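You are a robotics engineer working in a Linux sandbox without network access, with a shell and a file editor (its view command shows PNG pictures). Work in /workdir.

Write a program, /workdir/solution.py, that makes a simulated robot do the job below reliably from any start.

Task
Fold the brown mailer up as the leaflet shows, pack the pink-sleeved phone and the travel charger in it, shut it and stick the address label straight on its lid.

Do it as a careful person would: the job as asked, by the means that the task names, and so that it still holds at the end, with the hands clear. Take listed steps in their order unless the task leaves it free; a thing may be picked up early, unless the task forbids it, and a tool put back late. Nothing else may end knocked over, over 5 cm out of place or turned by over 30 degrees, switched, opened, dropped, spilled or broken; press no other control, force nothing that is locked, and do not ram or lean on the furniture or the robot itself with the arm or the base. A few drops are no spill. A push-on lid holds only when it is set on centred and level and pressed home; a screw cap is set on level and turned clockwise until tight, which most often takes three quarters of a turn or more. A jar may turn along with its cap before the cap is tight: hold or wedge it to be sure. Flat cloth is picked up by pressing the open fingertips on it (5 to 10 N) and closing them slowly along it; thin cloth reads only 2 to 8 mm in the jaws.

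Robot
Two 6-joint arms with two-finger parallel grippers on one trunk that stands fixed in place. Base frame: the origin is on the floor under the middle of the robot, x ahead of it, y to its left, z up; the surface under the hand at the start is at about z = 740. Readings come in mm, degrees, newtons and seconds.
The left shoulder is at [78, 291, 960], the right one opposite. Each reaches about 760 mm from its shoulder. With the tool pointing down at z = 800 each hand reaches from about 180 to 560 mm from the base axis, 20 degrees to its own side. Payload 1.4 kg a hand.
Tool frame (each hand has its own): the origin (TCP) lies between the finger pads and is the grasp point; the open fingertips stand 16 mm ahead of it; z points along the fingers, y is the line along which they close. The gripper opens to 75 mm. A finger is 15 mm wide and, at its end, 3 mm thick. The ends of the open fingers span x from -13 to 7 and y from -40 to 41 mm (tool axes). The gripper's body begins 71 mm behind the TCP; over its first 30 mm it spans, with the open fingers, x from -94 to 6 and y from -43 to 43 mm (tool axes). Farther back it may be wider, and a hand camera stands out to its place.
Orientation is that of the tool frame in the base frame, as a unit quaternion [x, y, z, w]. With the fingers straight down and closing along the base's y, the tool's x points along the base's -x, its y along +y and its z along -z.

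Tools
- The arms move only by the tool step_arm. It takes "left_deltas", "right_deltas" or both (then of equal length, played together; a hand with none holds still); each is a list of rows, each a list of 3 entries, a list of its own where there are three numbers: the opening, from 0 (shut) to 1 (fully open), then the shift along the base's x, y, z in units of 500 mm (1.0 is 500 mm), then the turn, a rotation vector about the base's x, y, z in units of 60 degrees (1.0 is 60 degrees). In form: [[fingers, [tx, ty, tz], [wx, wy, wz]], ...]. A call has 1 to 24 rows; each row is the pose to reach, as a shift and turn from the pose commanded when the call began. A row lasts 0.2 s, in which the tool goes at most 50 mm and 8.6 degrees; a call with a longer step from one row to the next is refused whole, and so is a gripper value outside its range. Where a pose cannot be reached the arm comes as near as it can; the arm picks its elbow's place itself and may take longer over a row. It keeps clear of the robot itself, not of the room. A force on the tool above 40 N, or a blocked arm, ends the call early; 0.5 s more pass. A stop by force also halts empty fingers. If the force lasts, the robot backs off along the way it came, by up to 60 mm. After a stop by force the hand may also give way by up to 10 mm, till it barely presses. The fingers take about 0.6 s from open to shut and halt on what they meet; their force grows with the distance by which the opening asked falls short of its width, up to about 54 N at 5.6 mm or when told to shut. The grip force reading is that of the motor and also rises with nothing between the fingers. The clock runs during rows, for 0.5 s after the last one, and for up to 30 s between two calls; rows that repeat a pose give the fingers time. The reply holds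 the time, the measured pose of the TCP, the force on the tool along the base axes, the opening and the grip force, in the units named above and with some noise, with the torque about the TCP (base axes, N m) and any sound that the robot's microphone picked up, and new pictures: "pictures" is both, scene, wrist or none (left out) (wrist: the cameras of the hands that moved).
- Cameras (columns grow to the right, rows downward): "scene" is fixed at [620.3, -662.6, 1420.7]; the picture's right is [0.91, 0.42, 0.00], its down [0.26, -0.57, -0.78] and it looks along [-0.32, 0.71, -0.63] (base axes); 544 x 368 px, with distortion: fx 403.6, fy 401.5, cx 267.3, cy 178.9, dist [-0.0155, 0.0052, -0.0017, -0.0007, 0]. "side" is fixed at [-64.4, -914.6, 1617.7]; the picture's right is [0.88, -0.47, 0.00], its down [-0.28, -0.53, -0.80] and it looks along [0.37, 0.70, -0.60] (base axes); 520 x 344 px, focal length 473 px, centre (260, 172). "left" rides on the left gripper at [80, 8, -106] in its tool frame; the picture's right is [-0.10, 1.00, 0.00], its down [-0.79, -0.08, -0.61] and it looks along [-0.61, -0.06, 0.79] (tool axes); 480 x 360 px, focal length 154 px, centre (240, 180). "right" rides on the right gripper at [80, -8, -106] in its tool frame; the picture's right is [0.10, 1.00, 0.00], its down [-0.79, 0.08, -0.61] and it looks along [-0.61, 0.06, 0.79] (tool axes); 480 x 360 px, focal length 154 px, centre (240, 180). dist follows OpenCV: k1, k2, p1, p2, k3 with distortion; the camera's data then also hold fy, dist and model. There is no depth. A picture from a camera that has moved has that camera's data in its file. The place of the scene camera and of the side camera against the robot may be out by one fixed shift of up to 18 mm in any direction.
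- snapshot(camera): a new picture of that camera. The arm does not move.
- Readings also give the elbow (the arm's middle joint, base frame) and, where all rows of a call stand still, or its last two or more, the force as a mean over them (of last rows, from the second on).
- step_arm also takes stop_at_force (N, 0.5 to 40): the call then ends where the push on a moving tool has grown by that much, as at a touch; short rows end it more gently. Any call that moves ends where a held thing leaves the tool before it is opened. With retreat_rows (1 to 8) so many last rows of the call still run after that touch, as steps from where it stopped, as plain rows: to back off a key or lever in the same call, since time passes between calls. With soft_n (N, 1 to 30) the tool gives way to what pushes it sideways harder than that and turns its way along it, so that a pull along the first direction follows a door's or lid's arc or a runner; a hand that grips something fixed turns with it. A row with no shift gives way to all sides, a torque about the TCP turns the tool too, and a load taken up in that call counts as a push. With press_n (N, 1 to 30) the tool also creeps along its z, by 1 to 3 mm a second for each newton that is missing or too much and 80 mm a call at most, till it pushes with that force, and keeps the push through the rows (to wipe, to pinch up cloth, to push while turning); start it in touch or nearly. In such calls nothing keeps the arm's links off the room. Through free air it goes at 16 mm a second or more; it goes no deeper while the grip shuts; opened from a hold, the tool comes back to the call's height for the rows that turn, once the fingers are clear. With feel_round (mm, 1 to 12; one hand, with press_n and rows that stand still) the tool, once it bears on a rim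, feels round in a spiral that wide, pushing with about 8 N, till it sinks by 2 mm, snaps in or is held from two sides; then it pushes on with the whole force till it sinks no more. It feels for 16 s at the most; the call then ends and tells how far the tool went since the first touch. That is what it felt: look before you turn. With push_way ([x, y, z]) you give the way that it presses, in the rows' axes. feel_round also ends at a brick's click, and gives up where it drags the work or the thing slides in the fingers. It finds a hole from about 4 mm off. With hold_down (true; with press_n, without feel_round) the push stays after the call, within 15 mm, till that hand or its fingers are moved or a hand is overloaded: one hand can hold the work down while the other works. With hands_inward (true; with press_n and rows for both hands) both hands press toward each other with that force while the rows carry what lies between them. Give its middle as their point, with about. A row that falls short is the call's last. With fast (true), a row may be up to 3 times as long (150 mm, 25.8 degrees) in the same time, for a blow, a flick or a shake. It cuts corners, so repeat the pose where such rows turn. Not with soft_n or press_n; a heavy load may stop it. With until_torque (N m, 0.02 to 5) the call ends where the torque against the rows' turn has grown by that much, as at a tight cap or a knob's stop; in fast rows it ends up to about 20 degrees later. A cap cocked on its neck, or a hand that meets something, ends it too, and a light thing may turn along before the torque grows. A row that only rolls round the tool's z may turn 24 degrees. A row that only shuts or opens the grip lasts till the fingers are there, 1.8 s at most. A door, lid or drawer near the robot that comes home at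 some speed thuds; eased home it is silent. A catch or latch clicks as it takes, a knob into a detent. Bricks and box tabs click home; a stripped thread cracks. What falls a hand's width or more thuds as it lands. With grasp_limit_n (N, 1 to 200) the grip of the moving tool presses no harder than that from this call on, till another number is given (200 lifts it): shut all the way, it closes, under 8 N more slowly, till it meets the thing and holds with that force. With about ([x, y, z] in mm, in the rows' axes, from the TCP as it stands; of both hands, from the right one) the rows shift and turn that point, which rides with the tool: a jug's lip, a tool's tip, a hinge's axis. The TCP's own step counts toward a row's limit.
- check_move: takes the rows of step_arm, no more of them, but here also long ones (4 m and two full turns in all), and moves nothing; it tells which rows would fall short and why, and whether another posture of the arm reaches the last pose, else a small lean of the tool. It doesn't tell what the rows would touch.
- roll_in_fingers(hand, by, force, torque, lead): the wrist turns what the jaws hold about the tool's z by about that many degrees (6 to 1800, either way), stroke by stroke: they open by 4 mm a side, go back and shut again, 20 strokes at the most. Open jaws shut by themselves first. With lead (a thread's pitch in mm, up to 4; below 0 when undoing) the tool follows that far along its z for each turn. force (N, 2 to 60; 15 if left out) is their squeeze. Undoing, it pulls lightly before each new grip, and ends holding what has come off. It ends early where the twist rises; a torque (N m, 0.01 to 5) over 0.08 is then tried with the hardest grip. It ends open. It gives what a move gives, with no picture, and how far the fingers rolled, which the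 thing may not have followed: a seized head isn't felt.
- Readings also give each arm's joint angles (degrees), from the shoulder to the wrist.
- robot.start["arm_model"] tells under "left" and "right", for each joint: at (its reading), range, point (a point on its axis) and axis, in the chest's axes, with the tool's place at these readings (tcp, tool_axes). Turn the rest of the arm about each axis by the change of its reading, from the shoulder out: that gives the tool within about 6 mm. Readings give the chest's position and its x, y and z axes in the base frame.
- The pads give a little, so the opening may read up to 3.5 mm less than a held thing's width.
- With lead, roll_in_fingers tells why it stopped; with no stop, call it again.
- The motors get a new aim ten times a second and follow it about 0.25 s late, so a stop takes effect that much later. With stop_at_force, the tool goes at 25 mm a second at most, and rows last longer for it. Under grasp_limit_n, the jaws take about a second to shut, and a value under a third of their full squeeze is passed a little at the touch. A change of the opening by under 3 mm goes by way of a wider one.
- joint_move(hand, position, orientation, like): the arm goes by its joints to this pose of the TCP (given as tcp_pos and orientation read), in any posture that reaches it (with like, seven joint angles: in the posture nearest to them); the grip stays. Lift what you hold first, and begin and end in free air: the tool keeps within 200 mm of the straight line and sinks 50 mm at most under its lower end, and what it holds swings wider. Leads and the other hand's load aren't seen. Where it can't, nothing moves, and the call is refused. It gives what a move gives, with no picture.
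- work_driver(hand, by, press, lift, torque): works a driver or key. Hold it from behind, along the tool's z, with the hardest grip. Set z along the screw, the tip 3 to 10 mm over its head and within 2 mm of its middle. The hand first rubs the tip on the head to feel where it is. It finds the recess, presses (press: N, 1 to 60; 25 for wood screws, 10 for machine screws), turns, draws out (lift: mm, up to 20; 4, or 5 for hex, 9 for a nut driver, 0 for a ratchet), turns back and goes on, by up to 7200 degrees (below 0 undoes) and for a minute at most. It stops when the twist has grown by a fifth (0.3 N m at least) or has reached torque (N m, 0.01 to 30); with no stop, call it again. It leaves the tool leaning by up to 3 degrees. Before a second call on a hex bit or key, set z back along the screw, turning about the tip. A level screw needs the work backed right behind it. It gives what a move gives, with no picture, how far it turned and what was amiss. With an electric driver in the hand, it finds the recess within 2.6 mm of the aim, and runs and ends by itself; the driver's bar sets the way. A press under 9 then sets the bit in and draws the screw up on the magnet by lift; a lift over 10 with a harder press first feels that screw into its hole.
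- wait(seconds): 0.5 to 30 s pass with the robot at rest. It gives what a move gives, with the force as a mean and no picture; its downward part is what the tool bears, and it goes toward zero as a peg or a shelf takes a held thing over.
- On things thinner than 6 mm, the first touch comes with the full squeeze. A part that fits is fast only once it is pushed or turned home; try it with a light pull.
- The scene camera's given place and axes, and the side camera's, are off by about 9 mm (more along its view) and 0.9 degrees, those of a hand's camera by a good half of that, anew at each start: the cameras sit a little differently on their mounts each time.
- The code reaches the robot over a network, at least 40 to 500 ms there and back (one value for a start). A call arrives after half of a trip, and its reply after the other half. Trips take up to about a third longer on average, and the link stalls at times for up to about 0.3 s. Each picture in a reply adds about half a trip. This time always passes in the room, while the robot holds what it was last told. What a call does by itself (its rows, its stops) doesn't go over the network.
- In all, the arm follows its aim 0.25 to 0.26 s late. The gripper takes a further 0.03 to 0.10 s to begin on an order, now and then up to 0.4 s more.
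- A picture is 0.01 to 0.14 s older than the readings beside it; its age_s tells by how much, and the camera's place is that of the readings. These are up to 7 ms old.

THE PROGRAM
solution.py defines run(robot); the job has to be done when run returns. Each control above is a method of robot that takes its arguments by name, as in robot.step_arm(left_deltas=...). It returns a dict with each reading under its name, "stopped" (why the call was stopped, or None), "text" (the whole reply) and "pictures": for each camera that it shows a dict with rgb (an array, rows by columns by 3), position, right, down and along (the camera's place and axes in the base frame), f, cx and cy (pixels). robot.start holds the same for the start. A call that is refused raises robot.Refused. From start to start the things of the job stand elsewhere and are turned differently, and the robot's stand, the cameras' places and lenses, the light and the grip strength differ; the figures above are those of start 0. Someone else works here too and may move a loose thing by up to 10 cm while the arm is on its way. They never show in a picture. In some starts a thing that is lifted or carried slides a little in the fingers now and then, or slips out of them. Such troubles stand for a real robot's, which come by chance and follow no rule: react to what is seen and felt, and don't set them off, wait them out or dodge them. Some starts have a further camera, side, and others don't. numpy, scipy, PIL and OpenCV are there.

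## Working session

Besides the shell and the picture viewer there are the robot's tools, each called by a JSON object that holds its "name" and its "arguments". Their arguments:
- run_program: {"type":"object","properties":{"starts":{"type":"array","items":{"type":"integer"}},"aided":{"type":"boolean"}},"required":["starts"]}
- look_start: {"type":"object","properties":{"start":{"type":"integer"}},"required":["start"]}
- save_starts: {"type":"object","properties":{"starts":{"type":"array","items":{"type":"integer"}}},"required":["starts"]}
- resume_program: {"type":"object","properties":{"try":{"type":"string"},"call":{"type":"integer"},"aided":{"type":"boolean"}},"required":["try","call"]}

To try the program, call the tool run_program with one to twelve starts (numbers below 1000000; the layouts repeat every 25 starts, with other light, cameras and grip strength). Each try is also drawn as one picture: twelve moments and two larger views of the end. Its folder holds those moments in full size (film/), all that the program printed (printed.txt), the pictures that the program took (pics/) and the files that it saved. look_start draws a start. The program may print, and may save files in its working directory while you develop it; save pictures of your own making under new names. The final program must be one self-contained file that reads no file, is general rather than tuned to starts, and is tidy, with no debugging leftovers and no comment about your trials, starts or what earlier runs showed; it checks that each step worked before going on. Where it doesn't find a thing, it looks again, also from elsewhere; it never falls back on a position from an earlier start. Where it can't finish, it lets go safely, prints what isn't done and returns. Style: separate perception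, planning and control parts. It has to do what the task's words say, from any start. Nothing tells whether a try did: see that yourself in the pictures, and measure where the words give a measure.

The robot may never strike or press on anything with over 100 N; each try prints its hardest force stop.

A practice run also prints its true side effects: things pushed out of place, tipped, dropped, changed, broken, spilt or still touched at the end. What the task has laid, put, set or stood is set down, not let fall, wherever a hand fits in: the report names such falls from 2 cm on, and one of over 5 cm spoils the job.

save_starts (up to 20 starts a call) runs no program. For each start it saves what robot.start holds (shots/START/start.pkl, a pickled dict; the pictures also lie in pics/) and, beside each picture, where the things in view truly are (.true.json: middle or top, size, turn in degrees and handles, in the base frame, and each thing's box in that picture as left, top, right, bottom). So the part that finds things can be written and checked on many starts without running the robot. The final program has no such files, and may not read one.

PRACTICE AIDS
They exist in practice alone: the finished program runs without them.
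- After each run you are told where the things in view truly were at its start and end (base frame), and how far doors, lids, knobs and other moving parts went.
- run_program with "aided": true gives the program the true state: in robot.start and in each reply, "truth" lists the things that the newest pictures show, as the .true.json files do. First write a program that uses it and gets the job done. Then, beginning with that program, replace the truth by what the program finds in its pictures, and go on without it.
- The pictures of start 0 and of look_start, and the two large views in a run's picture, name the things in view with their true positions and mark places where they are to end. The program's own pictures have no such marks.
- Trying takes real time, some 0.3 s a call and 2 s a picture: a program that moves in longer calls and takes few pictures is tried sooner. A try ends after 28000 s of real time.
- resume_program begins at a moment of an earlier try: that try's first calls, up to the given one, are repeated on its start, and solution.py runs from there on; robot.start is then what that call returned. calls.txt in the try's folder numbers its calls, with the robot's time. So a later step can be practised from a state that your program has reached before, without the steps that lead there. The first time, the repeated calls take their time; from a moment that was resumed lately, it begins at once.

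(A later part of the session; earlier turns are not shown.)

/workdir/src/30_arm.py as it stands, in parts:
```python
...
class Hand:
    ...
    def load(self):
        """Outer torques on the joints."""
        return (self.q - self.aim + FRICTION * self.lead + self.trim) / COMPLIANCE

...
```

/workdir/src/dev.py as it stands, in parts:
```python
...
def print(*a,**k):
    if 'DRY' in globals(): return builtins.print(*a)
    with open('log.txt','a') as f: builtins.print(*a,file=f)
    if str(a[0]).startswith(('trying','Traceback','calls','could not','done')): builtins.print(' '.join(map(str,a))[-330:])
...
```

```bash
cd /workdir && for s in 6 12 0 9; do echo "--- $s"; grep -n "fw=\|^==" runs/081_start$s/log.txt | sed -e 's/\[[^]]*\]//g' | cut -c1-150 | awk 'NR<=60' | tail -32; done
```

```text
--- 6
1:== find the things t=0
11:== fold up the front wall t=158
40:crank r e F g2 | fw=42
41:round 30/31 ff 4.3 lag 2 r e F g0 | fw=34 rfe=11
42:round 47/48 ff 4.4 lag 2 r e F g0 | 395,-11,741 -82 t0 fw=51
43:round 54/52 ff 4.5 lag -2 r e F g0 | fw=59
44:round 47/40 ff 5.0 lag -6 r e F g0 | fw=53
45:round 66/65 ff 4.1 lag -1 r e F g0 | fw=69
46:round 76/84 ff 4.0 lag 5 r e F g0 | 398,-12,741 -80 t0 fw=75
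47:round 93/94 ff 4.8 lag 0 r e F g0 | 399,-12,741 -80 t0 fw=87
48:round 109/111 ff 4.9 lag 1 r e F g0 | 399,-12,742 -80 t0 fw=102
49:round 120/121 ff 5.2 lag 0 r e F g0 | 399,-12,743 -80 t1 fw=113 row=-3 rwt=2
50:round 132/132 ff 5.3 lag -1 r e F g0 | 399,-13,741 -80 t0 fw=124 rfe=1 row=-0
51:round 143/144 ff 5.3 lag 0 r e F g0 | lfe=-2 fw=135 rfe=-1
52:round 149/155 ff 5.5 lag 4 r e F g0 | lfe=-15 fw=142 rfe=-16
53:round 154/161 ff 6.3 lag 6 r e F g0 | lfe=-32 fw=148 rfe=-33
54:round 158/161 ff 7.4 lag 2 r e F g0 | lfe=-48 fw=152 rfe=-48
57:== fold up the back wall t=373
58:pinch r e F g3 | 397,-12,742 -80 t0 lfe=-22 fw=90 rfe=-18
61:edge r e F g45 | 376,-10,741 -100 t0 fw=84
90:== fold in the ears t=521
91:pinch r e F g2 | 372,-8,742 -101 t0 fw=89 bw=88 lid=-1 rbe=-18
104:ear r e F g0 | fw=84 bw=85 lid=3 rbe=172
111:== fold the side walls t=681
119:FIT#300  in513 sh0.90 fo0.71 d fw=84(79)
120:edge l e F g45 | 386,-11,741 -91 t0 fw=79
125:near l e F g28 | liw=88 lwt=68 lfe=92 fw=81
159:near l e F g54 | 386,-6,741 -90 t0 liw=121 lwt=-6 low=90 lfe=114 fw=87
161:FIT#389  in19 sh0.41 fo0.03 d fw=86(82) low=22(45) lwt=0(8) liw=0(82) rfe=89(85) row=0(4)
--- 12
1:== find the things t=0
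11:== fold up the front wall t=167
63:crank r e F g2 | fw=42
64:round 34/31 ff 4.3 lag -2 r e F g0 | fw=40 rfe=10
65:round 53/52 ff 4.0 lag -1 r e F g0 | fw=55
66:round 41/40 ff 5.0 lag -1 r e F g0 | fw=48
67:round 67/59 ff 4.9 lag -6 r e F g0 | 412,-14,743 -81 t1 fw=71
68:round 75/85 ff 3.9 lag 7 r e F g0 | 413,-14,741 -81 t0 fw=76
69:round 94/93 ff 4.7 lag -1 r e F g0 | fw=91
70:round 105/112 ff 4.6 lag 4 r e F g0 | 413,-14,742 -81 t0 fw=102
71:round 115/117 ff 5.4 lag 1 r e F g0 | rwt=2 fw=110 row=-2
72:round 126/127 ff 5.6 lag -0 r e F g0 | 413,-14,741 -81 t0 fw=121 row=-0 rfe=2
73:round 139/138 ff 5.8 lag -2 r e F g0 | fw=134 rfe=0
74:round 145/151 ff 5.6 lag 3 r e F g0 | lfe=-9 fw=140 rfe=-9
75:round 151/157 ff 6.5 lag 3 r e F g0 | lfe=-25 fw=146 rfe=-26
76:round 154/161 ff 7.4 lag 4 r e F g0 | lfe=-36 fw=150 rfe=-37
77:round 160/161 ff 8.7 lag -1 r e F g0 | lfe=-56 fw=155 rfe=-56
80:== fold up the back wall t=488
81:pinch r e F g2 | 412,-14,742 -81 t0 lfe=-27 fw=90 rfe=-27
84:edge r e F g45 | 396,-14,741 -100 t0 fw=86
115:== fold in the ears t=627
116:pinch r e F g2 | 393,-12,742 -101 t0 bw=86 rbe=-6 fw=90
128:behind r e F g0 | fw=86
136:== fold the side walls t=768
145:edge l e F g44 | 408,-17,741 -92 t0 fw=80
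150:near l e F g24 | lwt=76 liw=83 fw=82
169:near l e F g26 | low=88 lwt=59 liw=99 fw=84
--- 0
1:== find the things t=0
11:== fold up the front wall t=190
38:crank r e F g2 | fw=42
39:round 28/31 ff 4.3 lag 5 r e F g0 | 396,46,741 -81 t0 rfe=10 fw=33
40:round 43/46 ff 4.6 lag 4 r e F g0 | 396,46,741 -80 t0 fw=49
41:round 60/52 ff 5.0 lag -8 r e F g0 | fw=66
42:round 51/40 ff 5.0 lag -11 r e F g0 | fw=59
43:round 67/69 ff 4.0 lag 1 r e F g0 | 397,45,742 -80 t0 fw=71
44:round 78/85 ff 4.2 lag 5 r e F g0 | 400,44,741 -78 t0 fw=76
45:round 93/96 ff 4.9 lag 1 r e F g0 | 401,44,741 -78 t0 fw=89
46:round 109/111 ff 5.3 lag 1 r e F g0 | 401,44,742 -78 t0 fw=103
47:round 118/121 ff 5.6 lag 2 r e F g0 | 401,44,742 -78 t1 row=-2 rwt=2 fw=112
48:round 129/130 ff 6.0 lag -1 r e F g0 | 401,44,741 -78 t0 row=-0 rfe=1 fw=123
49:round 140/141 ff 6.1 lag -1 r e F g0 | fw=135
50:round 146/152 ff 6.3 lag 4 r e F g0 | rfe=-11 lfe=-11 fw=141
51:round 151/158 ff 7.2 lag 4 r e F g0 | rfe=-28 lfe=-27 fw=147
52:round 154/161 ff 8.5 lag 5 r e F g0 | rfe=-38 lfe=-37 fw=150
53:round 158/161 ff 10.0 lag 1 r e F g0 | rfe=-56 lfe=-56 fw=154
56:== fold up the back wall t=408
57:pinch r e F g2 | 400,44,742 -78 t0 rfe=-27 lfe=-27 fw=90
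60:edge r e F g45 | 385,42,741 -99 t0 fw=84
89:== fold in the ears t=540
90:pinch r e F g2 | 382,43,742 -100 t0 lid=-0 bw=87 rbe=-13 fw=89
103:ear r e F g0 | lid=4 bw=86 rbe=172 fw=85
110:== fold the side walls t=685
111:pinch r e F g2 | 397,41,742 -89 t1 lid=1 fw=89
114:edge l e F g45 | 397,63,741 -90 t0 lbe=90 fw=85
166:FIT#392  in389 sh0.86 fo0.58 d fw=90(86) low=85(90) lwt=90(85) liw=90(94) row=56(52) rwt=46(26) riw=64(73)
--- 9
37:round 123/129 ff 7.5 lag 1 r e F g0 | 399,46,742 -78 t1 fw=112 row=-2 rwt=2
38:round 123/135 ff 8.7 lag -1 r e F g0 | fw=114
40:FIT#113  in433 sh0.87 fo0.63 d fw=63(62) rfe=19(11)
41:pinch r e F g2 | 424,38,742 -66 t1 fw=89 row=0
42:carried r e F g2 | 396,51,742 -80 t1 fw=87
44:round 79/79 ff 5.0 lag -0 r e F g0 | 395,48,741 -80 t0 fw=78
45:round 99/97 ff 5.0 lag -2 r e F g0 | 395,48,741 -79 t0 fw=96
46:round 115/117 ff 4.8 lag 2 r e F g0 | 395,48,743 -79 t1 fw=113 row=-3
47:round 127/127 ff 5.0 lag -1 r e F g0 | 395,48,741 -79 t0 rfe=1 fw=124 row=-0
48:round 137/139 ff 5.0 lag 0 r e F g0 | rfe=-0 fw=135
49:round 142/149 ff 5.2 lag 4 r e F g0 | rfe=-9 fw=140 lfe=-9
50:round 147/154 ff 6.2 lag 4 r e F g0 | rfe=-21 fw=144 lfe=-20
51:round 151/159 ff 7.2 lag 5 r e F g0 | rfe=-35 fw=149 lfe=-34
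52:round 155/161 ff 8.7 lag 2 r e F g0 | rfe=-52 fw=154 lfe=-52
53:round 160/161 ff 9.9 lag -2 r e F g0 | rfe=-70 fw=159 lfe=-70
56:== fold up the back wall t=349
57:pinch r e F g2 | 395,48,742 -80 t0 rfe=-34 fw=89 lfe=-34
60:edge r e F g45 | 387,48,741 -100 t0 fw=88
91:== fold in the ears t=486
92:pinch r e F g2 | 386,49,742 -100 t0 fw=89 rbe=-11 bw=87
112:== fold the side walls t=633
122:squeezed l e F g9 | 404,66,741 -91 t0 fw=87 liw=110 lwt=70 TAB u91.91 z2.90
143:== pack the phone and the charger t=810
167:== fold the lid's wings t=930
168:pinch r e F g2 | 403,21,742 -67 t0 fw=89
186:== shut the lid t=1021
196:off l e F g0 r e F g0 | fw=89 row=90 rwt=84 riw=95 rbe=90 bw=89 lwt=84 llw=90 rlw=92 lid=73 tf=99
201:== lay the label on the lid t=1078
207:FIT#487  in694 sh0.94 fo0.93 d fw=93(89) l=89(93) lbe=83(90) lwt=90(84) liw=90(95) rfe=85(90) rbe=85(90) row=101(90) rwt=90(84) riw=90(95)
210:== press the label down t=1137
211:FIT#489  in701 sh0.92 fo0.92 d fw=93(89) l=89(93) lbe=84(90) lwt=90(84) liw=90(95) rfe=85(90) rbe=85(90) row=101(90) rwt=90(84) riw=90(95)
216:FIT#504  in695 sh0.92 fo0.91 d fw=96(89) lbe=84(90) lwt=90(84) liw=90(95) rbe=85(90) row=101(90) rwt=90(84) riw=90(95)
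```

```bash
cd /workdir && cat t61.py; python3 t61.py 81 | cut -c1-220; cat t66.py; python3 t66.py 81
```

```text
import sys,glob,pickle
for d in sorted(glob.glob(f'runs/{int(sys.argv[1]):03d}_start*')):
    if sys.argv[2:] and d.split('start')[1] not in sys.argv[2:]: continue
    L=pickle.load(open(d+'/log.pkl','rb'));T={};cnt=0;s=d[14:]
    for i,e in enumerate(L):
        for t in e['o'].get('truth') or []: T[t['name']]=t
        tag=L[i+1]['tag'] if i+1<len(L) and 'tips' in e else ''
        if tag in('up','over','level','near'):
            if tag=='up': cnt+=1;sd='left' if cnt==1 else 'right';s+='\n  '+sd[0]
            if cnt>2 or len(s.split('\n')[-1])>130: continue
            g=lambda n:T.get('brown mailer '+n,{}).get('now',0)
            s+=' | %.0f %.0f %.0f f%.1f b%.1f e%.0f,%.0f'%tuple(map(g,(sd+' outer wall',sd+' wall top',sd+' inner wall','front wall','back wall',sd+' front ear',sd+' back ear')))
    print(s)
0
  l | 78 8 7 f85.0 b83.2 e88,90 | 90 18 13 f84.9 b83.2 e90,90 | 90 82 13 f84.9 b83.4 e90,90 | 89 97 58 f85.7 b85.7 e89,89
  r | 78 7 6 f85.3 b85.8 e89,89 | 90 20 13 f85.3 b85.8 e90,89 | 90 86 11 f85.3 b85.8 e90,90 | 90 98 61 f85.7 b85.8 e90,90 | 90 44 117 f85.6 b85.7 e90,90
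1
  l | 80 7 6 f85.8 b85.7 e90,91 | 90 23 13 f85.8 b85.7 e90,91 | 90 85 11 f85.8 b85.7 e90,91 | 90 98 56 f85.9 b86.0 e90,90
  r | 78 8 7 f85.8 b85.8 e88,90 | 90 21 13 f85.8 b85.8 e90,90 | 90 87 12 f85.8 b85.8 e90,90 | 90 98 59 f85.8 b85.8 e90,90
10
  l | 78 7 6 f87.8 b86.6 e89,90 | 90 21 13 f87.8 b86.6 e90,90 | 90 86 12 f87.8 b86.6 e90,90 | 90 99 59 f87.8 b86.6 e90,90
  r | 78 8 7 f87.4 b86.0 e88,90 | 90 21 13 f87.4 b86.0 e90,90 | 90 85 11 f87.4 b86.0 e90,90 | 90 98 60 f87.4 b86.0 e90,91
11
  l | 78 8 7 f89.0 b85.3 e88,90 | 90 19 13 f89.0 b85.3 e90,90 | 90 86 12 f89.0 b85.3 e90,90 | 90 98 60 f89.0 b86.0 e90,90
  r | 79 8 7 f87.1 b85.9 e90,90 | 90 20 13 f87.1 b85.9 e90,90 | 90 85 11 f87.1 b85.9 e90,90 | 90 98 52 f87.1 b85.9 e90,90
12
  l | 77 8 7 f79.9 b86.7 e90,90 | 90 18 13 f79.9 b86.7 e90,90 | 90 58 36 f80.5 b86.7 e92,90 | 90 76 83 f82.1 b86.6 e93,91 | 88 59 99 f83.9 b85.0 e89,89
23
  l | 78 8 7 f85.0 b85.5 e88,90 | 90 19 13 f85.0 b85.5 e90,90 | 90 87 11 f85.0 b85.5 e90,90 | 90 98 57 f85.8 b86.0 e90,90
  r | 78 8 7 f85.7 b85.9 e90,90 | 90 19 13 f85.7 b85.9 e90,90 | 90 85 12 f85.7 b85.9 e90,90 | 90 98 56 f85.8 b85.9 e90,90
24
  l | 79 7 6 f88.2 b84.1 e89,90 | 90 23 13 f88.2 b84.1 e90,90 | 90 86 11 f88.2 b84.1 e90,90 | 89 96 60 f88.1 b85.5 e89,89
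  r | 78 8 7 f88.0 b85.8 e88,90 | 90 22 13 f88.0 b85.8 e90,90 | 90 85 11 f88.0 b85.8 e90,90 | 90 99 58 f88.0 b85.8 e91,91
3
  l | 77 8 7 f84.6 b83.9 e89,90 | 90 21 13 f84.6 b83.9 e90,90 | 90 85 12 f84.6 b83.9 e90,90 | 90 94 63 f85.0 b85.0 e90,90
  r | 77 8 7 f84.6 b85.0 e88,89 | 90 18 13 f84.6 b85.0 e90,89 | 90 83 12 f84.6 b85.0 e90,90 | 90 94 64 f85.1 b85.0 e90,90
4
  l | 78 7 7 f86.3 b84.9 e88,90 | 90 20 13 f86.3 b84.9 e90,90 | 90 84 12 f86.3 b84.9 e90,90 | 90 98 55 f86.3 b86.0 e90,90
  r | 78 7 6 f86.2 b85.9 e88,90 | 90 20 13 f86.2 b85.9 e90,90 | 90 86 11 f86.2 b85.9 e90,90 | 90 98 60 f86.1 b85.9 e90,92
6
  l | 80 7 6 f79.0 b86.1 e90,90 | 90 23 13 f79.0 b86.1 e90,91 | 91 72 24 f80.2 b85.9 e97,94 | 90 68 88 f81.1 b85.8 e92,94 | 89 60 101 f82.5 b84.8 e90,90
7
  l | 78 8 7 f87.9 b84.6 e88,91 | 90 21 13 f87.9 b84.6 e90,91 | 90 87 12 f87.9 b84.6 e90,91 | 90 99 57 f87.8 b86.1 e90,90
  r | 78 7 6 f86.8 b86.0 e88,91 | 90 22 13 f86.8 b86.0 e90,91 | 90 87 12 f86.8 b86.0 e90,91 | 90 98 58 f86.8 b86.0 e90,91
9
  l | 77 8 7 f88.2 b84.5 e89,89 | 90 20 13 f88.2 b84.5 e90,90 | 90 84 12 f88.2 b84.5 e90,90 | 90 99 59 f88.2 b86.0 e90,90
  r | 79 7 6 f87.0 b85.9 e89,90 | 90 22 13 f87.0 b85.9 e90,90 | 90 86 12 f87.0 b85.9 e90,90 | 90 98 57 f87.0 b85.9 e90,90
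import sys,glob,pickle,numpy as np
# last known true angles and places at the end of each try
for d in sorted(glob.glob(f'runs/{int(sys.argv[1]):03d}_start*')):
    try: L=pickle.load(open(d+'/log.pkl','rb'))
    except Exception: print(d,'no log');continue
    T={};P={}
    for e in L:
        for t in e['o'].get('truth') or []: T[t['name']]=t
    g=lambda n:T.get('brown mailer '+n,{}).get('now',0)
    print(d[14:].ljust(4),'f%.0f b%.0f lid%.0f t%.0f'%tuple(map(g,('front wall','back wall','lid','tuck flap'))),*[s[0]+' '+' '.join('%.0f'%g(s+' '+n) for n in ('outer wall','wall top','inner wall','front ear','back ear','lid wing')) for s in('left','right')],'t=%.0f'%L[-1]['o'].get('t',0),len(L))
0    f85 b86 lid0 t1 l 90 85 94 89 90 0 r 52 -4 72 88 89 -3 t=0 443
1    f89 b91 lid91 t88 l 90 85 94 90 90 91 r 90 85 94 90 90 92 t=0 472
10   f89 b91 lid91 t88 l 90 85 95 90 90 91 r 90 84 95 90 90 91 t=0 476
11   f88 b91 lid91 t88 l 90 85 94 90 90 90 r 90 84 95 90 90 92 t=0 510
12   f84 b84 lid0 t-0 l 52 40 69 89 89 0 r 1 1 1 88 90 -0 t=0 475
23   f88 b91 lid91 t88 l 90 85 94 90 90 92 r 90 83 96 90 90 92 t=0 467
24   f88 b91 lid91 t88 l 90 84 95 90 90 91 r 90 85 94 90 90 91 t=0 478
3    f88 b91 lid91 t88 l 90 85 94 90 90 92 r 90 83 96 90 90 91 t=0 483
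4    f89 b91 lid91 t88 l 90 85 95 90 90 92 r 90 83 96 90 90 92 t=0 454
6    f82 b80 lid-0 t1 l 48 9 71 90 90 0 r 4 1 1 85 90 -3 t=0 421
7    f88 b86 lid-0 t1 l 90 85 94 90 90 0 r 90 84 96 90 90 0 t=0 739
9    f89 b91 lid91 t88 l 90 84 95 90 90 90 r 90 84 95 90 90 92 t=0 505
```

```bash
cd /workdir && sed -n '104,121p' runs/081_start6/log.txt | cut -c1-220; echo; sed -n '128,146p' runs/081_start12/log.txt | cut -c1-220; cat > t69.py <<'EOF'
import sys,glob,pickle
# front wall angle whenever it changes, from the ears on
for d in sorted(glob.glob(f'runs/{int(sys.argv[1]):03d}_start*')):
    if sys.argv[2:] and d.split('start')[1] not in sys.argv[2:]: continue
    L=pickle.load(open(d+'/log.pkl','rb'));T={};s=d[14:]+':';old=0;mx=0
    for i,e in enumerate(L):
        for t in e['o'].get('truth') or []: T[t['name']]=t
        f=T.get('brown mailer front wall',{}).get('now',0);mx=max(mx,f)
        if mx>145 and f<100 and abs(f-old)>0.9: s+=' #%d %s %.1f'%(e['n'],e['tag'][:7],f);old=f
        if e['tag']=='up': break
    print(s,'max',mx)
EOF
python3 t69.py 81
```

```text
ear r[64.6 45.9 27.8] e[6.5 2.4 1.7] F[-1.3 1.3 -1.2] g0 | fw=84 bw=85 lid=3 rbe=172
FIT#247 [397.7 -11.5 -91. ] in569 sh0.94 fo0.79 d[11.7 -0.5 -0. ]
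clamped r[67.8 60.6 209.3] e[-0.2 0.5 1.1] F[0.2 -0.3 -8. ] g2 | 386,-11,742 -91 t0 bw=88 lid=1 tf=1 rbe=90
behind l[-120.2 102.2 41.6] e[-3. 3.2 1.2] F[1.1 0.9 -1.1] g0 | llw=-6
ear l[-68.8 43.6 26.1] e[-10.7 0.1 0.1] F[2.5 3.3 -2.7] g0 | lbe=172 llw=-1 bw=84 lid=5
FIT#258 [398.1 -11.9 -91.1] in537 sh0.91 fo0.75 d[12.1 -0.9 -0.1]
CP 3 258
== fold the side walls t=681
edge l[-198.4 -3.5 4. ] e[-1.1 0.2 1.5] F[4.5 0.5 -4.2] g45 | 386,-11,741 -91 t0 lbe=91 bw=86
lifted l[-146. -8.6 90.4] e[15.9 -4.4 0.5] F[0.4 0.3 -1.4] g44 | 
edge l[-204.6 -5.8 3.5] e[-7.3 -2.2 1. ] F[5.4 0.5 -4.8] g45 | 
lifted l[-144.6 -10.4 89. ] e[17.2 -6.1 -0.9] F[0. 0.1 0.2] g44 | 
edge l[-198.7 -2. 3.7] e[-1.4 1.6 1.2] F[4.7 -0. -2. ] g45 | 
lifted l[-138.1 -9.4 89.9] e[23.8 -5.1 0. ] F[-1.2 -0.8 2.7] g44 | 387,-11,741 -91 t0 
trying again: the side flap slips off the finger
FIT#300 [398.4 -11. -91.1] in513 sh0.90 fo0.71 d[12.4 -0. -0.1] fw=84(79)
edge l[-197.9 -6.6 4.1] e[-0.6 -3. 1.6] F[4.4 0.6 -3.7] g45 | 386,-11,741 -91 t0 fw=79
lifted l[-153.7 -7.3 87.9] e[8.2 -3.1 -2. ] F[1.8 -0.4 0.1] g44 | 387,-11,741 -91 t0 liw=12 lwt=12 low=38

behind r[126.7 89.3 39.7] e[-1.1 -0. -0.8] F[1.1 -1.6 1.5] g0 | fw=86
ear r[63.8 44.6 24.9] e[5.7 1.1 -1.1] F[-1.3 1.5 -0.5] g0 | lid=4 bw=87 rbe=172
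FIT#308 [399.6 -10.6 -92. ] in560 sh0.97 fo0.78 d[-8.4 5.4 -0. ]
clamped r[67.6 59.8 205.5] e[-0.4 -0.3 -2.6] F[0.4 -0.1 -7.6] g2 | 408,-17,742 -92 t0 lid=1 rbe=91
behind l[-122.9 94.1 40.4] e[-0.6 -1. -0.3] F[-0. -0.2 0. ] g0 | 
ear l[-67.6 45.4 25.3] e[-9.5 1.9 -0.8] F[0.9 -0.1 0.7] g0 | lbe=172
FIT#319 [399.9 -11.1 -92. ] in556 sh0.95 fo0.79 d[-8.1 5.9 0. ]
CP 3 319
== fold the side walls t=768
edge l[-193.7 -8.6 2. ] e[3.6 -5. -0.5] F[3.4 0.7 -1.9] g44 | 408,-17,741 -92 t0 lbe=90
lifted l[-147. -13.8 87.5] e[14.8 -9.6 -2.4] F[0.6 0.6 -0.5] g44 | 
edge l[-193.7 -6.7 2. ] e[3.6 -3.1 -0.5] F[3.3 0.3 -1.9] g45 | 
lifted l[-146.5 -11.8 87.5] e[15.4 -7.6 -2.4] F[0.5 0.5 -1.1] g44 | 
edge l[-193.8 -7. 1.8] e[3.5 -3.4 -0.7] F[3.4 0.5 -2.2] g45 | 
lifted l[-147.1 -11.8 88.6] e[14.8 -7.5 -1.3] F[0.7 0.6 -1.6] g44 | 409,-17,741 -92 t0 
trying again: the side flap slips off the finger
FIT#361 [399.7 -11.5 -92.2] in529 sh0.93 fo0.72 d[-8.3 5.5 -0.2]
edge l[-193.8 -6.9 1.9] e[3.5 -3.2 -0.6] F[3.4 0.5 -2.8] g44 | 408,-17,741 -92 t0 fw=80
lifted l[-150.4 -9. 87.4] e[11.4 -4.8 -2.5] F[1. -0.5 0.9] g44 | low=40 lwt=10 liw=10
0: #150 round 1 84.5 #158 round 1 89.8 #160 carried 84.5 #218 round 1 89.1 #220 carried 84.5 #225 carried 89.4 #231 ear 84.8 #236 ear 88.9 #242 ear 85.1 #270 ear 88.6 #272 carried 85.1 max 154.5
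1: #119 round 1 85.4 #127 round 1 89.4 #128 pinch 88.2 #129 carried 85.5 #187 round 1 89.3 #189 carried 85.5 #194 carried 89.0 #200 ear 85.7 #205 ear 89.3 #207 clamped 90.2 #211 ear 86.0 max 155.8
10: #127 round 1 87.4 #135 round 1 89.1 #137 carried 87.5 #196 round 1 88.9 #198 carried 87.5 #203 carried 89.1 #206 behind 90.0 #209 ear 87.7 #214 ear 89.7 #220 ear 88.0 max 156.0
11: #138 round 1 90.0 #146 round 1 88.7 #207 pinch 89.8 #227 behind 90.8 #257 ear 88.6 max 160.2
12: #199 round 1 85.5 #207 round 1 89.5 #209 carried 85.5 #270 round 1 89.5 #272 carried 85.5 #277 carried 89.3 #280 behind 90.4 #283 ear 85.8 #288 ear 88.5 #291 behind 89.4 #294 ear 86.1 #351 lifted 80.6 max 155.0
23: #100 round 1 86.6 #108 round 1 89.5 #111 carried 86.6 #171 round 1 89.3 #173 carried 86.6 #179 carried 90.6 #185 ear 86.9 #190 ear 89.4 #196 ear 87.2 #224 ear 89.2 #226 carried 87.2 #264 lifted 85.0 max 155.4
24: #126 round 1 87.7 #134 round 1 89.1 #136 carried 87.7 #197 round 1 89.1 #199 carried 87.7 #204 carried 89.8 #210 ear 88.0 #215 ear 89.6 #221 ear 88.3 #248 ear 89.4 #250 carried 88.3 max 159.2
3: #110 round 1 84.2 #118 round 1 89.8 #119 pinch 88.4 #120 carried 84.2 #181 round 1 89.5 #182 pinch 90.4 #183 carried 84.2 #188 carried 89.2 #194 ear 84.5 #199 ear 89.7 #205 ear 84.7 #233 ear 89.9 #235 carried 84.7 max 150.8
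4: #118 round 1 85.8 #126 round 1 89.2 #127 pinch 87.9 #128 carried 85.9 #187 round 1 89.0 #189 carried 85.9 #194 carried 89.9 #200 ear 86.1 #205 ear 89.1 #208 behind 90.2 #211 ear 86.4 max 155.8
6: #141 round 1 83.5 #149 round 1 89.5 #151 carried 83.5 #208 round 1 81.3 #209 round 1 89.0 #211 carried 83.5 #216 carried 89.4 #222 ear 83.8 #227 ear 89.7 #233 ear 84.0 #290 lifted 80.4 #292 lifted 79.0 max 152.2
7: #282 round 1 87.4 #290 round 1 89.5 #291 pinch 87.8 #350 round 1 86.2 #351 round 1 88.7 #353 carried 87.4 #358 carried 88.9 #364 ear 87.7 #369 ear 89.6 #375 ear 88.0 #402 ear 89.8 #404 carried 88.0 max 155.2
9: #137 round 1 87.7 #145 round 1 89.3 #147 carried 87.7 #207 round 1 89.3 #209 carried 87.7 #214 carried 89.3 #217 behind 90.2 #220 ear 88.0 #225 ear 89.3 #231 ear 88.3 #259 ear 89.7 #260 pinch 88.5 max 158.7
```

```bash
cd /workdir && for r in 079 081; do for f in runs/${r}_start*/log.txt; do echo -n "$f: "; awk '/== fold the side walls/{on=1} /== pack/{on=0} on&&/^edge/{printf "%s %s %s %s %s %s %s %s %s| ",$2,$3,$4,$5,$6,$7,$8,$9,$10} on&&/^lifted/{ printf "%s\n      ", ($0 ~ /ow=/)?"ok":"SLIP"}' $f | grep -B0 -A0 "" | sed 's/ *$//' | grep -v '^$' | cut -c1-120; done; done 2>/dev/null | head -90
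```

```text
runs/079_start0/log.txt: l[-196.7 -10.1 3.1] e[0.6 -6.4 0.6] F[4.2 0.7 -2.8]| ok
      r[197.6 -6.8 3.8] e[0.3 -3.2 1.3] F[-4.5 0.7 -3.1]| ok
runs/079_start11/log.txt: l[-197.6 -3.2 4.1] e[-0.3 0.4 1.6] F[4.1 -0.1 -3.1]| ok
      r[196.1 -6.4 4.1] e[-1.2 -2.8 1.6] F[-4.2 0.7 -3.4]| ok
runs/079_start13/log.txt: l[-197.4 -4.9 5.3] e[-0.1 -1.3 2.8] F[4.3 0.5 -4.2]| ok
      r[196.3 -8.2 2.8] e[-1. -4.6 0.3] F[-3.9 0.5 -2.5]| ok
runs/079_start16/log.txt: l[-203.9 -8.1 3.9] e[-6.6 -4.5 1.4] F[5.5 0.6 -4.4]| ok
      r[196.2 -6.8 2.9] e[-1.2 -3.1 0.4] F[-3.9 0.4 -2.4]| ok
runs/079_start2/log.txt: l[-197.4 -6.7 4.4] e[-0.1 -3. 1.9] F[4.4 1. -4.6]| ok
      r[196.9 -7.4 3.7] e[-0.4 -3.8 1.2] F[-4.2 0.7 -3.4]| ok
runs/079_start20/log.txt: l[-196.4 -6.3 3.6] e[0.9 -2.7 1.2] F[4.2 0.6 -2.7]| ok
      r[197. -3. 3.6] e[-0.3 0.7 1.1] F[-4.2 0.3 -3.| ok
runs/079_start21/log.txt: l[-197.3 -4.2 4.5] e[0. -0.6 2. ] F[4.3 0.4| ok
      r[195.7 -2.5 4.3] e[-1.6 1.2 1.8] F[-3.9 0.1 -2.7]| ok
runs/079_start22/log.txt: l[-197.3 -4.9 3.8] e[0.1 -1.3 1.3] F[4.3 0.4 -3.| ok
      r[196.6 -7.2 3.8] e[-0.7 -3.6 1.3] F[-4.1 0.6 -2.7]| ok
runs/079_start23/log.txt: l[-196. -4. 4.5] e[1.3 -0.3 2. ] F[3.9 0.1| ok
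runs/079_start24/log.txt: l[-197.9 -8.1 5.1] e[-0.6 -4.4 2.6] F[4.6 1.1 -4.8]| ok
runs/079_start5/log.txt: l[-201.5 -3.9 4.1] e[-4.2 -0.3 1.6] F[4.9 0.3 -3.3]| ok
      r[196.3 -8.3 3.2] e[-1. -4.6 0.7] F[-4.2 0.8 -2.9]| ok
runs/079_start8/log.txt: l[-200.9 -9.1 4.3] e[-3.6 -5.4 1.9] F[5. 1.1 -5.2]| ok
      r[195.4 -5.4 2.9] e[-1.9 -1.7 0.4] F[-3.8 0.3 -2.4]| ok
runs/081_start0/log.txt: l[-204.6 -3.5 2.4] e[-7.3 0.2 -0.1] F[5.3 -0. -3.3]| ok
      r[195.9 -6.1 4.6] e[-1.4 -2.4 2.1] F[-4.2 0.6 -3.6]| ok
runs/081_start1/log.txt: l[-199.3 -4.9 4.7] e[-2. -1.3 2.2] F[4.8 0.6 -4.1]| ok
      r[195.1 -7. 3. ] e[-2.2 -3.4 0.5] F[-3.8 0.5| ok
runs/081_start10/log.txt: l[-196.8 -6.9 2.8] e[0.5 -3.3 0.3] F[4.1 0.5 -2.9]| ok
      r[196. -4.9 4. ] e[-1.4 -1.3 1.5] F[-4. 0.5| ok
runs/081_start11/log.txt: l[-198. -3.9 4.2] e[-0.7 -0.3 1.7] F[4.2 0. -3.6]| ok
      r[197.2 -5.9 4.2] e[-0.1 -2.3 1.7] F[-4.3 0.6 -3.6]| ok
runs/081_start12/log.txt: l[-193.7 -8.6 2. ] e[3.6 -5. -0.5] F[3.4 0.7| SLIP
      l[-193.7 -6.7 2. ] e[3.6 -3.1 -0.5] F[3.3 0.3| SLIP
      l[-193.8 -7. 1.8] e[3.5 -3.4 -0.7] F[3.4 0.5 -2.2]| SLIP
      l[-193.8 -6.9 1.9] e[3.5 -3.2 -0.6] F[3.4 0.5 -2.8]| ok
runs/081_start23/log.txt: l[-196.7 -7.2 4.7] e[0.6 -3.6 2.2] F[4.2 0.6 -4.| SLIP
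      l[-196.8 -4.5 4.5] e[0.5 -0.9 2. ] F[4.1 0.3| SLIP
      l[-196.8 -7.8 4.5] e[0.5 -4.2 2. ] F[4.3 0.6| ok
      r[195.6 -5.8 3.8] e[-1.7 -2.2 1.3] F[-4.1 0.8 -3.7]| ok
runs/081_start24/log.txt: l[-198.5 -2.5 5.4] e[-1.2 1.1 2.9] F[4.7 0.6 -4.5]| ok
      r[196.2 -6. 3.1] e[-1.1 -2.4 0.6] F[-4. 0.7 -4.3]| ok
runs/081_start3/log.txt: l[-205.1 -6.1 3.9] e[-7.8 -2.5 1.4] F[5.7 0.5 -4.2]| ok
      r[195.6 -6.1 3.7] e[-1.7 -2.5 1.2] F[-3.8 0.2 -2.3]| ok
runs/081_start4/log.txt: l[-196.4 -4.8 3.5] e[0.9 -1.1 1. ] F[4. 0.3| ok
      r[197.5 -4.5 3.5] e[0.2 -0.8 1. ] F[-4.2 0.3| ok
runs/081_start6/log.txt: l[-198.4 -3.5 4. ] e[-1.1 0.2 1.5] F[4.5 0.5| SLIP
      l[-204.6 -5.8 3.5] e[-7.3 -2.2 1. ] F[5.4 0.5| SLIP
      l[-198.7 -2. 3.7] e[-1.4 1.6 1.2] F[4.7 -0. -2.| SLIP
      l[-197.9 -6.6 4.1] e[-0.6 -3. 1.6] F[4.4 0.6 -3.7]| ok
runs/081_start7/log.txt: l[-195.2 -3.5 3.9] e[2.1 0.2 1.4] F[3.7 0.1 -3.3]| ok
      r[195.9 -7.7 4.9] e[-1.4 -4.1 2.4] F[-4.3 0.9 -3.9]| ok
runs/081_start9/log.txt: l[-199.1 -8.8 2.8] e[-1.8 -5.2 0.3] F[4.6 0.6 -2.9]| ok
      r[196.6 -4.8 4.1] e[-0.8 -1.2 1.6] F[-4.3 0.5 -3.1]| ok
```

```bash
cd /workdir && cat src/10_model.py | sed -n 1,127p; sed -n 1,110p src/40_plan.py
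```

```text
# ============================================================================ models of the things

CARD = 3.0
HALF_U, HALF_V = 98.2, 56.5
WALL, WALL_TOP, INNER = 58.1, 6.8, 56.5
EAR_U, WING_U = 94.8, 87.0
LID, TUCK = 109.6, 53.0
LID_TOP = 61.5              # height of the shut mailer
LABEL_U = 20.0              # the leaflet shows the label this far right of the lid's middle


class Panel:
    """One panel. In its frame x runs along its crease, y away from it, z out of its inner face."""

    def __init__(self, parent, origin, direction, outline, holes=()):
        self.parent = parent
        self.mount = shift(*origin, 0) @ rz(direction)
        outline = np.array(outline, float)
        if cv2.contourArea(outline.astype(np.float32), True) < 0:
            outline = outline[::-1]
        self.outline = np.c_[outline, np.zeros(len(outline))]
        self.hull = cv2.convexHull(outline.astype(np.float32))[:, 0].astype(float)
        self.holes = [np.c_[h, np.zeros(len(h))] for h in holes]
        points, normals = [], []
        for ring in [self.outline] + self.holes:
            for a, b in zip(ring, np.roll(ring, -1, axis=0)):
                count = int(np.linalg.norm(b - a) / 5)
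                for k in range(count):
                    points.append(a + (b - a) * (k + 1) / (count + 1))
                    normals.append(unit((b[1] - a[1], a[0] - b[0], 0)))
        self.points, self.normals = np.array(points), np.array(normals)

    def covers(self, points):
        edges, rays = np.roll(self.hull, -1, axis=0) - self.hull, points[:, None, :2] - self.hull
        return (edges[:, 0] * rays[..., 1] > edges[:, 1] * rays[..., 0]).all(1)


def mirrored(half):
    return list(half) + [(-x, y) for x, y in half[::-1]]


def build_panels():
    ear = [(3, 0), (4, 49), (7, 52), (39, 52), (54, 28), (56, 0)]
    wing = [(3.5, 0), (8, 12), (17, 24), (31, 36), (50, 48), (86, 48), (103.5, 0)]
    inner = [(55, 0), (51, INNER), (41, INNER), (39, INNER + 2.5), (21, INNER + 2.5), (19, INNER)]
    notch = [(11, WALL), (9.5, WALL - 5.5), (5.5, WALL - 9.5), (0.1, WALL - 11)]
    tuck = [(82, 0), (82, 33), (79.3, 43), (72, 50.3), (62, TUCK)]
    slots = [[(u - 2.3, v - 12), (u - 2.3, v + 12), (u + 2.3, v + 12), (u + 2.3, v - 12)]
             for u in (-91.4, 91.4) for v in (-30, 30)]
    panels = {
        "base": Panel(None, (0, 0), 0, mirrored([(HALF_U, -HALF_V), (HALF_U, HALF_V)]), slots),
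        "front": Panel("base", (0, -HALF_V), 180, mirrored([(EAR_U, 0), (EAR_U, WALL)] + notch)),
        "back": Panel("base", (0, HALF_V), 0, mirrored([(EAR_U, 0), (EAR_U, WALL)])),
        "lid": Panel("back", (0, WALL), 0, mirrored([(WING_U, 0), (WING_U, LID)])),
        "tuck": Panel("lid", (0, LID), 0, mirrored(tuck)),
    }
    for side in (-1, 1):
        def flap(parent, along, reach, outline):
            return Panel(parent, (along * reach, 0), -90 * along, [(-along * x, y) for x, y in outline])
        panels["front_ear", side] = flap("front", -side, EAR_U, ear)
        panels["back_ear", side] = flap("back", side, EAR_U, ear)
        panels["wing", side] = flap("lid", side, WING_U, wing)
        panels["outer", side] = Panel("base", (side * HALF_U, 0), -90 * side, mirrored([(58, 0), (58, WALL)]))
        panels["top", side] = Panel(("outer", side), (0, WALL), 0, mirrored([(55, 0), (55, WALL_TOP)]))
        panels["inner", side] = Panel(("top", side), (0, WALL_TOP), 0, mirrored(inner))
    return panels


PANELS = build_panels()


class Mailer:
    """Where the mailer lies (x, y, yaw) and how far each crease is folded."""

    def __init__(self, place, folds=None):
        self.place = np.array(place, float)
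        self.folds = {name: 0.0 for name in PANELS if name != "base"}
        self.folds.update(folds or {})

    def copy(self, folds=None):
        return Mailer(self.place, {**self.folds, **(folds or {})})

    @property
    def pose(self):
        return on_table(*self.place)

    def frames(self, base=None):
        """Pose of each panel, with the mailer's own frame at `base`."""
        frames = {"base": (self.pose if base is None else base) @ shift(0, 0, CARD / 2)}
        for name, angle in self.folds.items():
            frames[name] = frames[PANELS[name].parent] @ PANELS[name].mount @ rx(angle)
        return frames

    def outlines(self, base=None):
        return [apply(frame, PANELS[name].outline) for name, frame in self.frames(base).items()]


FLAT_BLANK = Mailer((0, 0, 0)).outlines(np.eye(4))

Kind = namedtuple("Kind", "name size foot colour")
PHONE = Kind("phone", (132, 57, 17), 0, "pink")
CHARGER = Kind("charger", (56, 38, 19), 0, "white")
LABEL = Kind("label", (60, 80, 0), 75, "white")
FEEDER_SIZE, FEEDER_BEHIND = (120, 118, 75), 43.0       # its middle lies this far behind the label's


class Thing:
    """A box-shaped thing that lies level at (x, y, yaw), with its underside `foot` above the table."""

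    def __init__(self, kind, place, foot=None):
        self.kind, self.place, self.folds = kind, np.array(place, float), {}
        self.foot = kind.foot if foot is None else foot

    def copy(self):
        return Thing(self.kind, self.place, self.foot)

    @property
    def pose(self):
        return on_table(*self.place) @ shift(0, 0, self.foot)

    def frames(self):
        return {"body": self.pose}

    def outline(self, margin=0.0):
        return apply(self.pose, rectangle(self.kind.size[0] + 2 * margin, self.kind.size[1] + 2 * margin))




# ============================================================================ planning

UPRIGHT = np.array([[0, -1, 0, 0], [-1, 0, 0, 0], [0, 0, -1, 0], [0, 0, 0, 1.0]])
FINGER = 4.0                # half the thickness of the shut fingertips
FACING_ROBOT = -90.0        # the mailer's yaw with its front wall toward the robot
CARRY_HEIGHT = 95.0         # of the fingertips, to take a thing over the walls
SHOULDERS = np.array([(78, 291), (78, -291)])


def stance(side, u, v, z, heading=0.0, pitch=0.0, roll=0.0, finger=0.0):
    """Fingertip pose in the mailer's frame, given as for its right side and mirrored for the left.

    Upright, the fingers point down and close along u, with the camera toward the front. Roll leans
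    the hand outward, pitch leans it to the front, heading turns it so that it looks inward.
    The point given lies `finger` mm from the middle toward the outer finger.
    """
    return (shift(side * u, v, z) @ rz(side * heading) @ rx(pitch) @ ry(side * roll)
            @ shift(-side * finger, 0, 0) @ UPRIGHT)


def label_stance(v, z, gap, lean, heading, pitch):
    """Fingertip pose that leans toward -v and has the tip of its lower finger at (v, z)."""
    return shift(0, v, z) @ rx(lean) @ shift(0, gap / 2, 0) @ stance(1, 0, 0, 0, heading, pitch)


LABEL_TURNS = [(25, 90, 0), (20, 90, 0), (25, -90, 0), (16, 90, 0), (25, -90, -15), (16, -90, -15)]


def turns_of(pose):
    """Heading, pitch and roll (see stance) of a hand turned this way from upright."""
    return Rotation.from_matrix(pose[:3, :3]).as_euler("ZXY", degrees=True)


LOOKOUTS = [(340, 210, 14), (420, 320, 14), (300, 340, 0), (470, 170, 20)]      # x, distance to the side, pitch
CALIBRATION_STANCES = [        # u, v, z, heading, pitch, roll
    (170, 20, 90, 10, -5, 45), (90, 70, 60, -10, -10, 40), (30, -10, 80, 0, 20, 5), (70, -60, 60, 55, 15, 10),
    (120, -20, 70, 85, -15, -10), (100, -90, 70, 35, 20, 35), (130, -40, 120, -15, 10, 0),
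]


def work_line(feeder, room=300, ahead=np.inf):
    """The y at which the mailer is folded: in the middle, but with room for a hand between it and the feeder.

    Only that part of the feeder counts which is less than `ahead` from the robot.
    """
    corners = apply(feeder, rectangle(*FEEDER_SIZE[:2]))
    rim = np.linspace(corners, np.roll(corners, 1, axis=0)).reshape(-1, 3)
    return np.max(rim[rim[:, 0] < ahead, 1] + room, initial=-10)


class Swing:
    """A spot on a panel's outer face (right side of the mailer) as one crease is folded."""

    def __init__(self, panel, x, y, crease, folds=None):
        self.panel, self.spot, self.crease, self.folds = panel, shift(x, y, -CARD / 2), crease, folds or {}

    def frame(self, angle):
        """The spot's frame: y points away from the panel's crease, z the way that it folds."""
        return Mailer((0, 0, 0), {**self.folds, self.crease: angle}).frames(np.eye(4))[self.panel] @ self.spot

    def point(self, angle, out=0.0, behind=0.0):
        return apply(self.frame(angle), (0, out, -behind))

    def behind(self, angle, turns, depth, clear=0.0):
        """Where the shut fingertips are when they reach `depth` past this spot of an edge and bear on the panel."""
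        frame, axis = self.frame(angle), -stance(1, 0, 0, 0, *turns)[:3, 2]
        normal = frame[:3, 2]
        axis = unit(axis - min(0, axis @ normal) * normal)
        return frame[:3, 3] - depth * axis - (FINGER + clear) * unit(normal - (normal @ axis) * axis)

    def force(self, angle, inward, onward):
        return self.frame(angle)[:3, :3] @ (0, -inward, onward)


def rest_angle(fold):
    """Where a crease springs back to after it was folded this far."""
    return max(0.0, 0.56 * (fold - 8))


def sweep(start, end, step=10.0):
    return np.linspace(start, end, int(np.ceil(abs(end - start) / step)) + 1)


SIDE_CREASES = ("outer", "top", "inner")


def side_folds(total):
    """The three creases of a side wall once its inner panel has turned by `total` in all."""
    return np.clip(total - np.array([0, 90, 180]), 0, 90)


def inner_spot(x, y, folds):
    """A spot on the right inner wall, with the side's three creases folded this far."""
    return Swing(("inner", 1), x, y, ("outer", 1), {(name, 1): fold for name, fold in zip(SIDE_CREASES, folds)})


def span_to_wall(tip, outer, roll):
    """The opening at which the outer finger meets the right outer wall while the inner one has its tip here."""
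    face = np.outer(np.linspace(0, WALL, 30), (cosd(outer), sind(outer))) + (HALF_U + 2, CARD / 2) - tip[::2]
    across, along = (face @ [[cosd(roll), sind(roll)], [-sind(roll), cosd(roll)]]).T
    return across[along >= min(0, along[-1])].max()


TUCK_SPOT = 36.0            # how far from its crease the fingertip bears on the tuck flap
LID_MOMENT, TUCK_MOMENT = 200.0, 185.0      # N mm at which these creases give way


def tuck_force(lid, tuck, lid_share, tuck_share):
```

```bash
cd /workdir && grep -n "^==" runs/081_start7/log.txt; sed -n '1,60p' runs/081_start7/log.txt | cut -c1-200 | grep -v "^down\|^caged\|^more"
```

```text
1:== find the things t=0
11:== fold up the front wall t=192
241:== fold up the back wall t=572
331:== fold in the ears t=707
394:== fold the side walls t=857
499:== pack the phone and the charger t=1054
== find the things t=0
   found mailer scene [ 469.4   60.6 -180.2] 224
   found label [ 246.7 -286.   -59.9] 78 1.75
   misses [0.9 2.9 2.4 1.7 0.9 0.7 0.5 0.5 0.4] [ 0.9  0.3  0.1 -2.   0.9 -0.7 -8.7  6.4  3.  -0.  -0.9  0.2  4.7  0.9  5.5  0.6  0.3  0.1]
   misses [0.3 0.3 1.  0.5 0.6 0.2 0.6] [-0.2  0.1  0.6  2.3  0.9 -1.3  2.7  6.  -0.   0.  -0.7  0.   5.2 -0.1 -7.6  0.5  0.2  0.1]
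   check [(array([1.3, 1.3, 0.3]), 247), (array([0.7, 0.2, 0.1]), 234)]
   found label [ 249.6 -289.8  -60.6] 78 1.77
   found phone [ 334.4  201.4 -136.5] 80 1.46
   found charger [ 352.7  313.1 -184.2] 78 1.87
CP 0 53
== fold up the front wall t=192
   slide 32 (array([  -0., -109.,   -0.,   -1.]), array([152.,  63.,   1.,   1.])) 8 12 [[ 396.5  143.6 -116.4]]
   again phone [-2.2 -2.1 -0.3] 80 1.0 1.0
grip l[142.8 -144.2 4.2] e[2. 0.2 -1.8] F[0.3 -0.2 1.8] g57 | 478,49,741 179 t0 
low l[100.8 -427.2 14.4] e[-1.2 -1.9 -1.6] F[0.3 0.4 1.1] g57 | 
set l[101.9 -426.1 5.1] e[-0.1 -0.9 -0.9] F[-0. 0.2 -1.5] g57 | 
   again phone [-0.7  1.   0.5] 80 1.0 1.0
   again charger [ 0.6 -0.9 -0.9] 80 1.0 1.0
grip l[124.1 -257.6 6.2] e[4. -0.2 -1.8] F[-0.1 0. 1.4] g37 | 
  #81 step_arm the left forearm leant on something, up to 7 N
  #82 step_arm the left forearm leant on something, up to 10 N
  #83 step_arm the left forearm leant on something, up to 14 N
  #84 step_arm the left forearm leant on something, up to 20 N
  #85 step_arm the left forearm leant on something, up to 25 N
low l[127.7 -504.7 41.3] e[-10.6 -3.6 23.3] F[-0.8 -0.1 -6.5] g37 | 
  #86 step_arm the left forearm leant on something, up to 34 N / stopped in row 6 (left hand): the arm was blocked (forearm on something outside); the commanded pose is now the measured one
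trying again: stopped in row 6 (left hand): the arm was blocked (forearm on something outside); the commanded pose is now the measured one
  #87 step_arm the left forearm leant on something, up to 7 N
low l[122.2 -259.1 15.8] e[2.1 -1.7 -2.2] F[0. 0.3 1.6] g37 | 
set l[124.6 -258.4 5.9] e[4.5 -1. -2.1] F[-0.2 0.2 -0.6] g37 | 
   found charger [ 352.9  312.4 -184.4] 80 1.87
   again charger [-0.6  1.8 -0.6] 80 1.0 1.0
grip l[124.5 -257.7 6.4] e[3.4 1.7 -1.6] F[0. -0.3 1.4] g37 | 
  #117 step_arm the left forearm leant on something, up to 8 N
  #118 step_arm the left forearm leant on something, up to 12 N
  #119 step_arm the left forearm leant on something, up to 16 N
  #120 step_arm the left forearm leant on something, up to 21 N
  #121 step_arm the left forearm leant on something, up to 30 N
low l[123.7 -507. 41.3] e[-14.6 -5.9 23.3] F[-0.3 0. -5.7] g37 | 
  #122 step_arm the left forearm leant on something, up to 35 N / hardest press of base, trunk or arm so far: 35 N
set l[119.3 -514. 37.6] e[-18.9 -12.8 29.6] F[-0.4 0.6 -9.1] g37 | 
  #123 step_arm the left forearm leant on something, up to 35 N / hardest press of base, trunk or arm so far: 35 N / stopped in row 11 (left hand): the arm was blocked (forearm on something outside); 
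trying again: stopped in row 11 (left hand): the arm was blocked (forearm on something outside); the commanded pose is now the measured one
  #124 step_arm hardest press of base, trunk or arm so far: 35 N
  #125 step_arm hardest press of base, trunk or arm so far: 35 N
  #126 step_arm hardest press of base, trunk or arm so far: 35 N
  #127 step_arm hardest press of base, trunk or arm so far: 35 N
  #128 step_arm the left forearm leant on something, up to 22 N / hardest press of base, trunk or arm so far: 35 N / stopped in row 5 (left hand): the arm was blocked (forearm on something outside); t
  #129 step_arm hardest press of base, trunk or arm so far: 35 N
  #130 joint_move hardest press of base, trunk or arm so far: 35 N
  #131 joint_move hardest press of base, trunk or arm so far: 35 N
  #132 step_arm hardest press of base, trunk or arm so far: 35 N
   found charger [357.5 563.4 -56.1] 80 1.47
  #134 step_arm hardest press of base, trunk or arm so far: 35 N
  #135 step_arm hardest press of base, trunk or arm so far: 35 N
   again charger [-0.1  4.1  1. ] 80 1.0 1.0
  #137 step_arm hardest press of base, trunk or arm so far: 35 N
  #138 step_arm hardest press of base, trunk or arm so far: 35 N
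  #139 step_arm hardest press of base, trunk or arm so far: 35 N
  #140 step_arm hardest press of base, trunk or arm so far: 35 N
```

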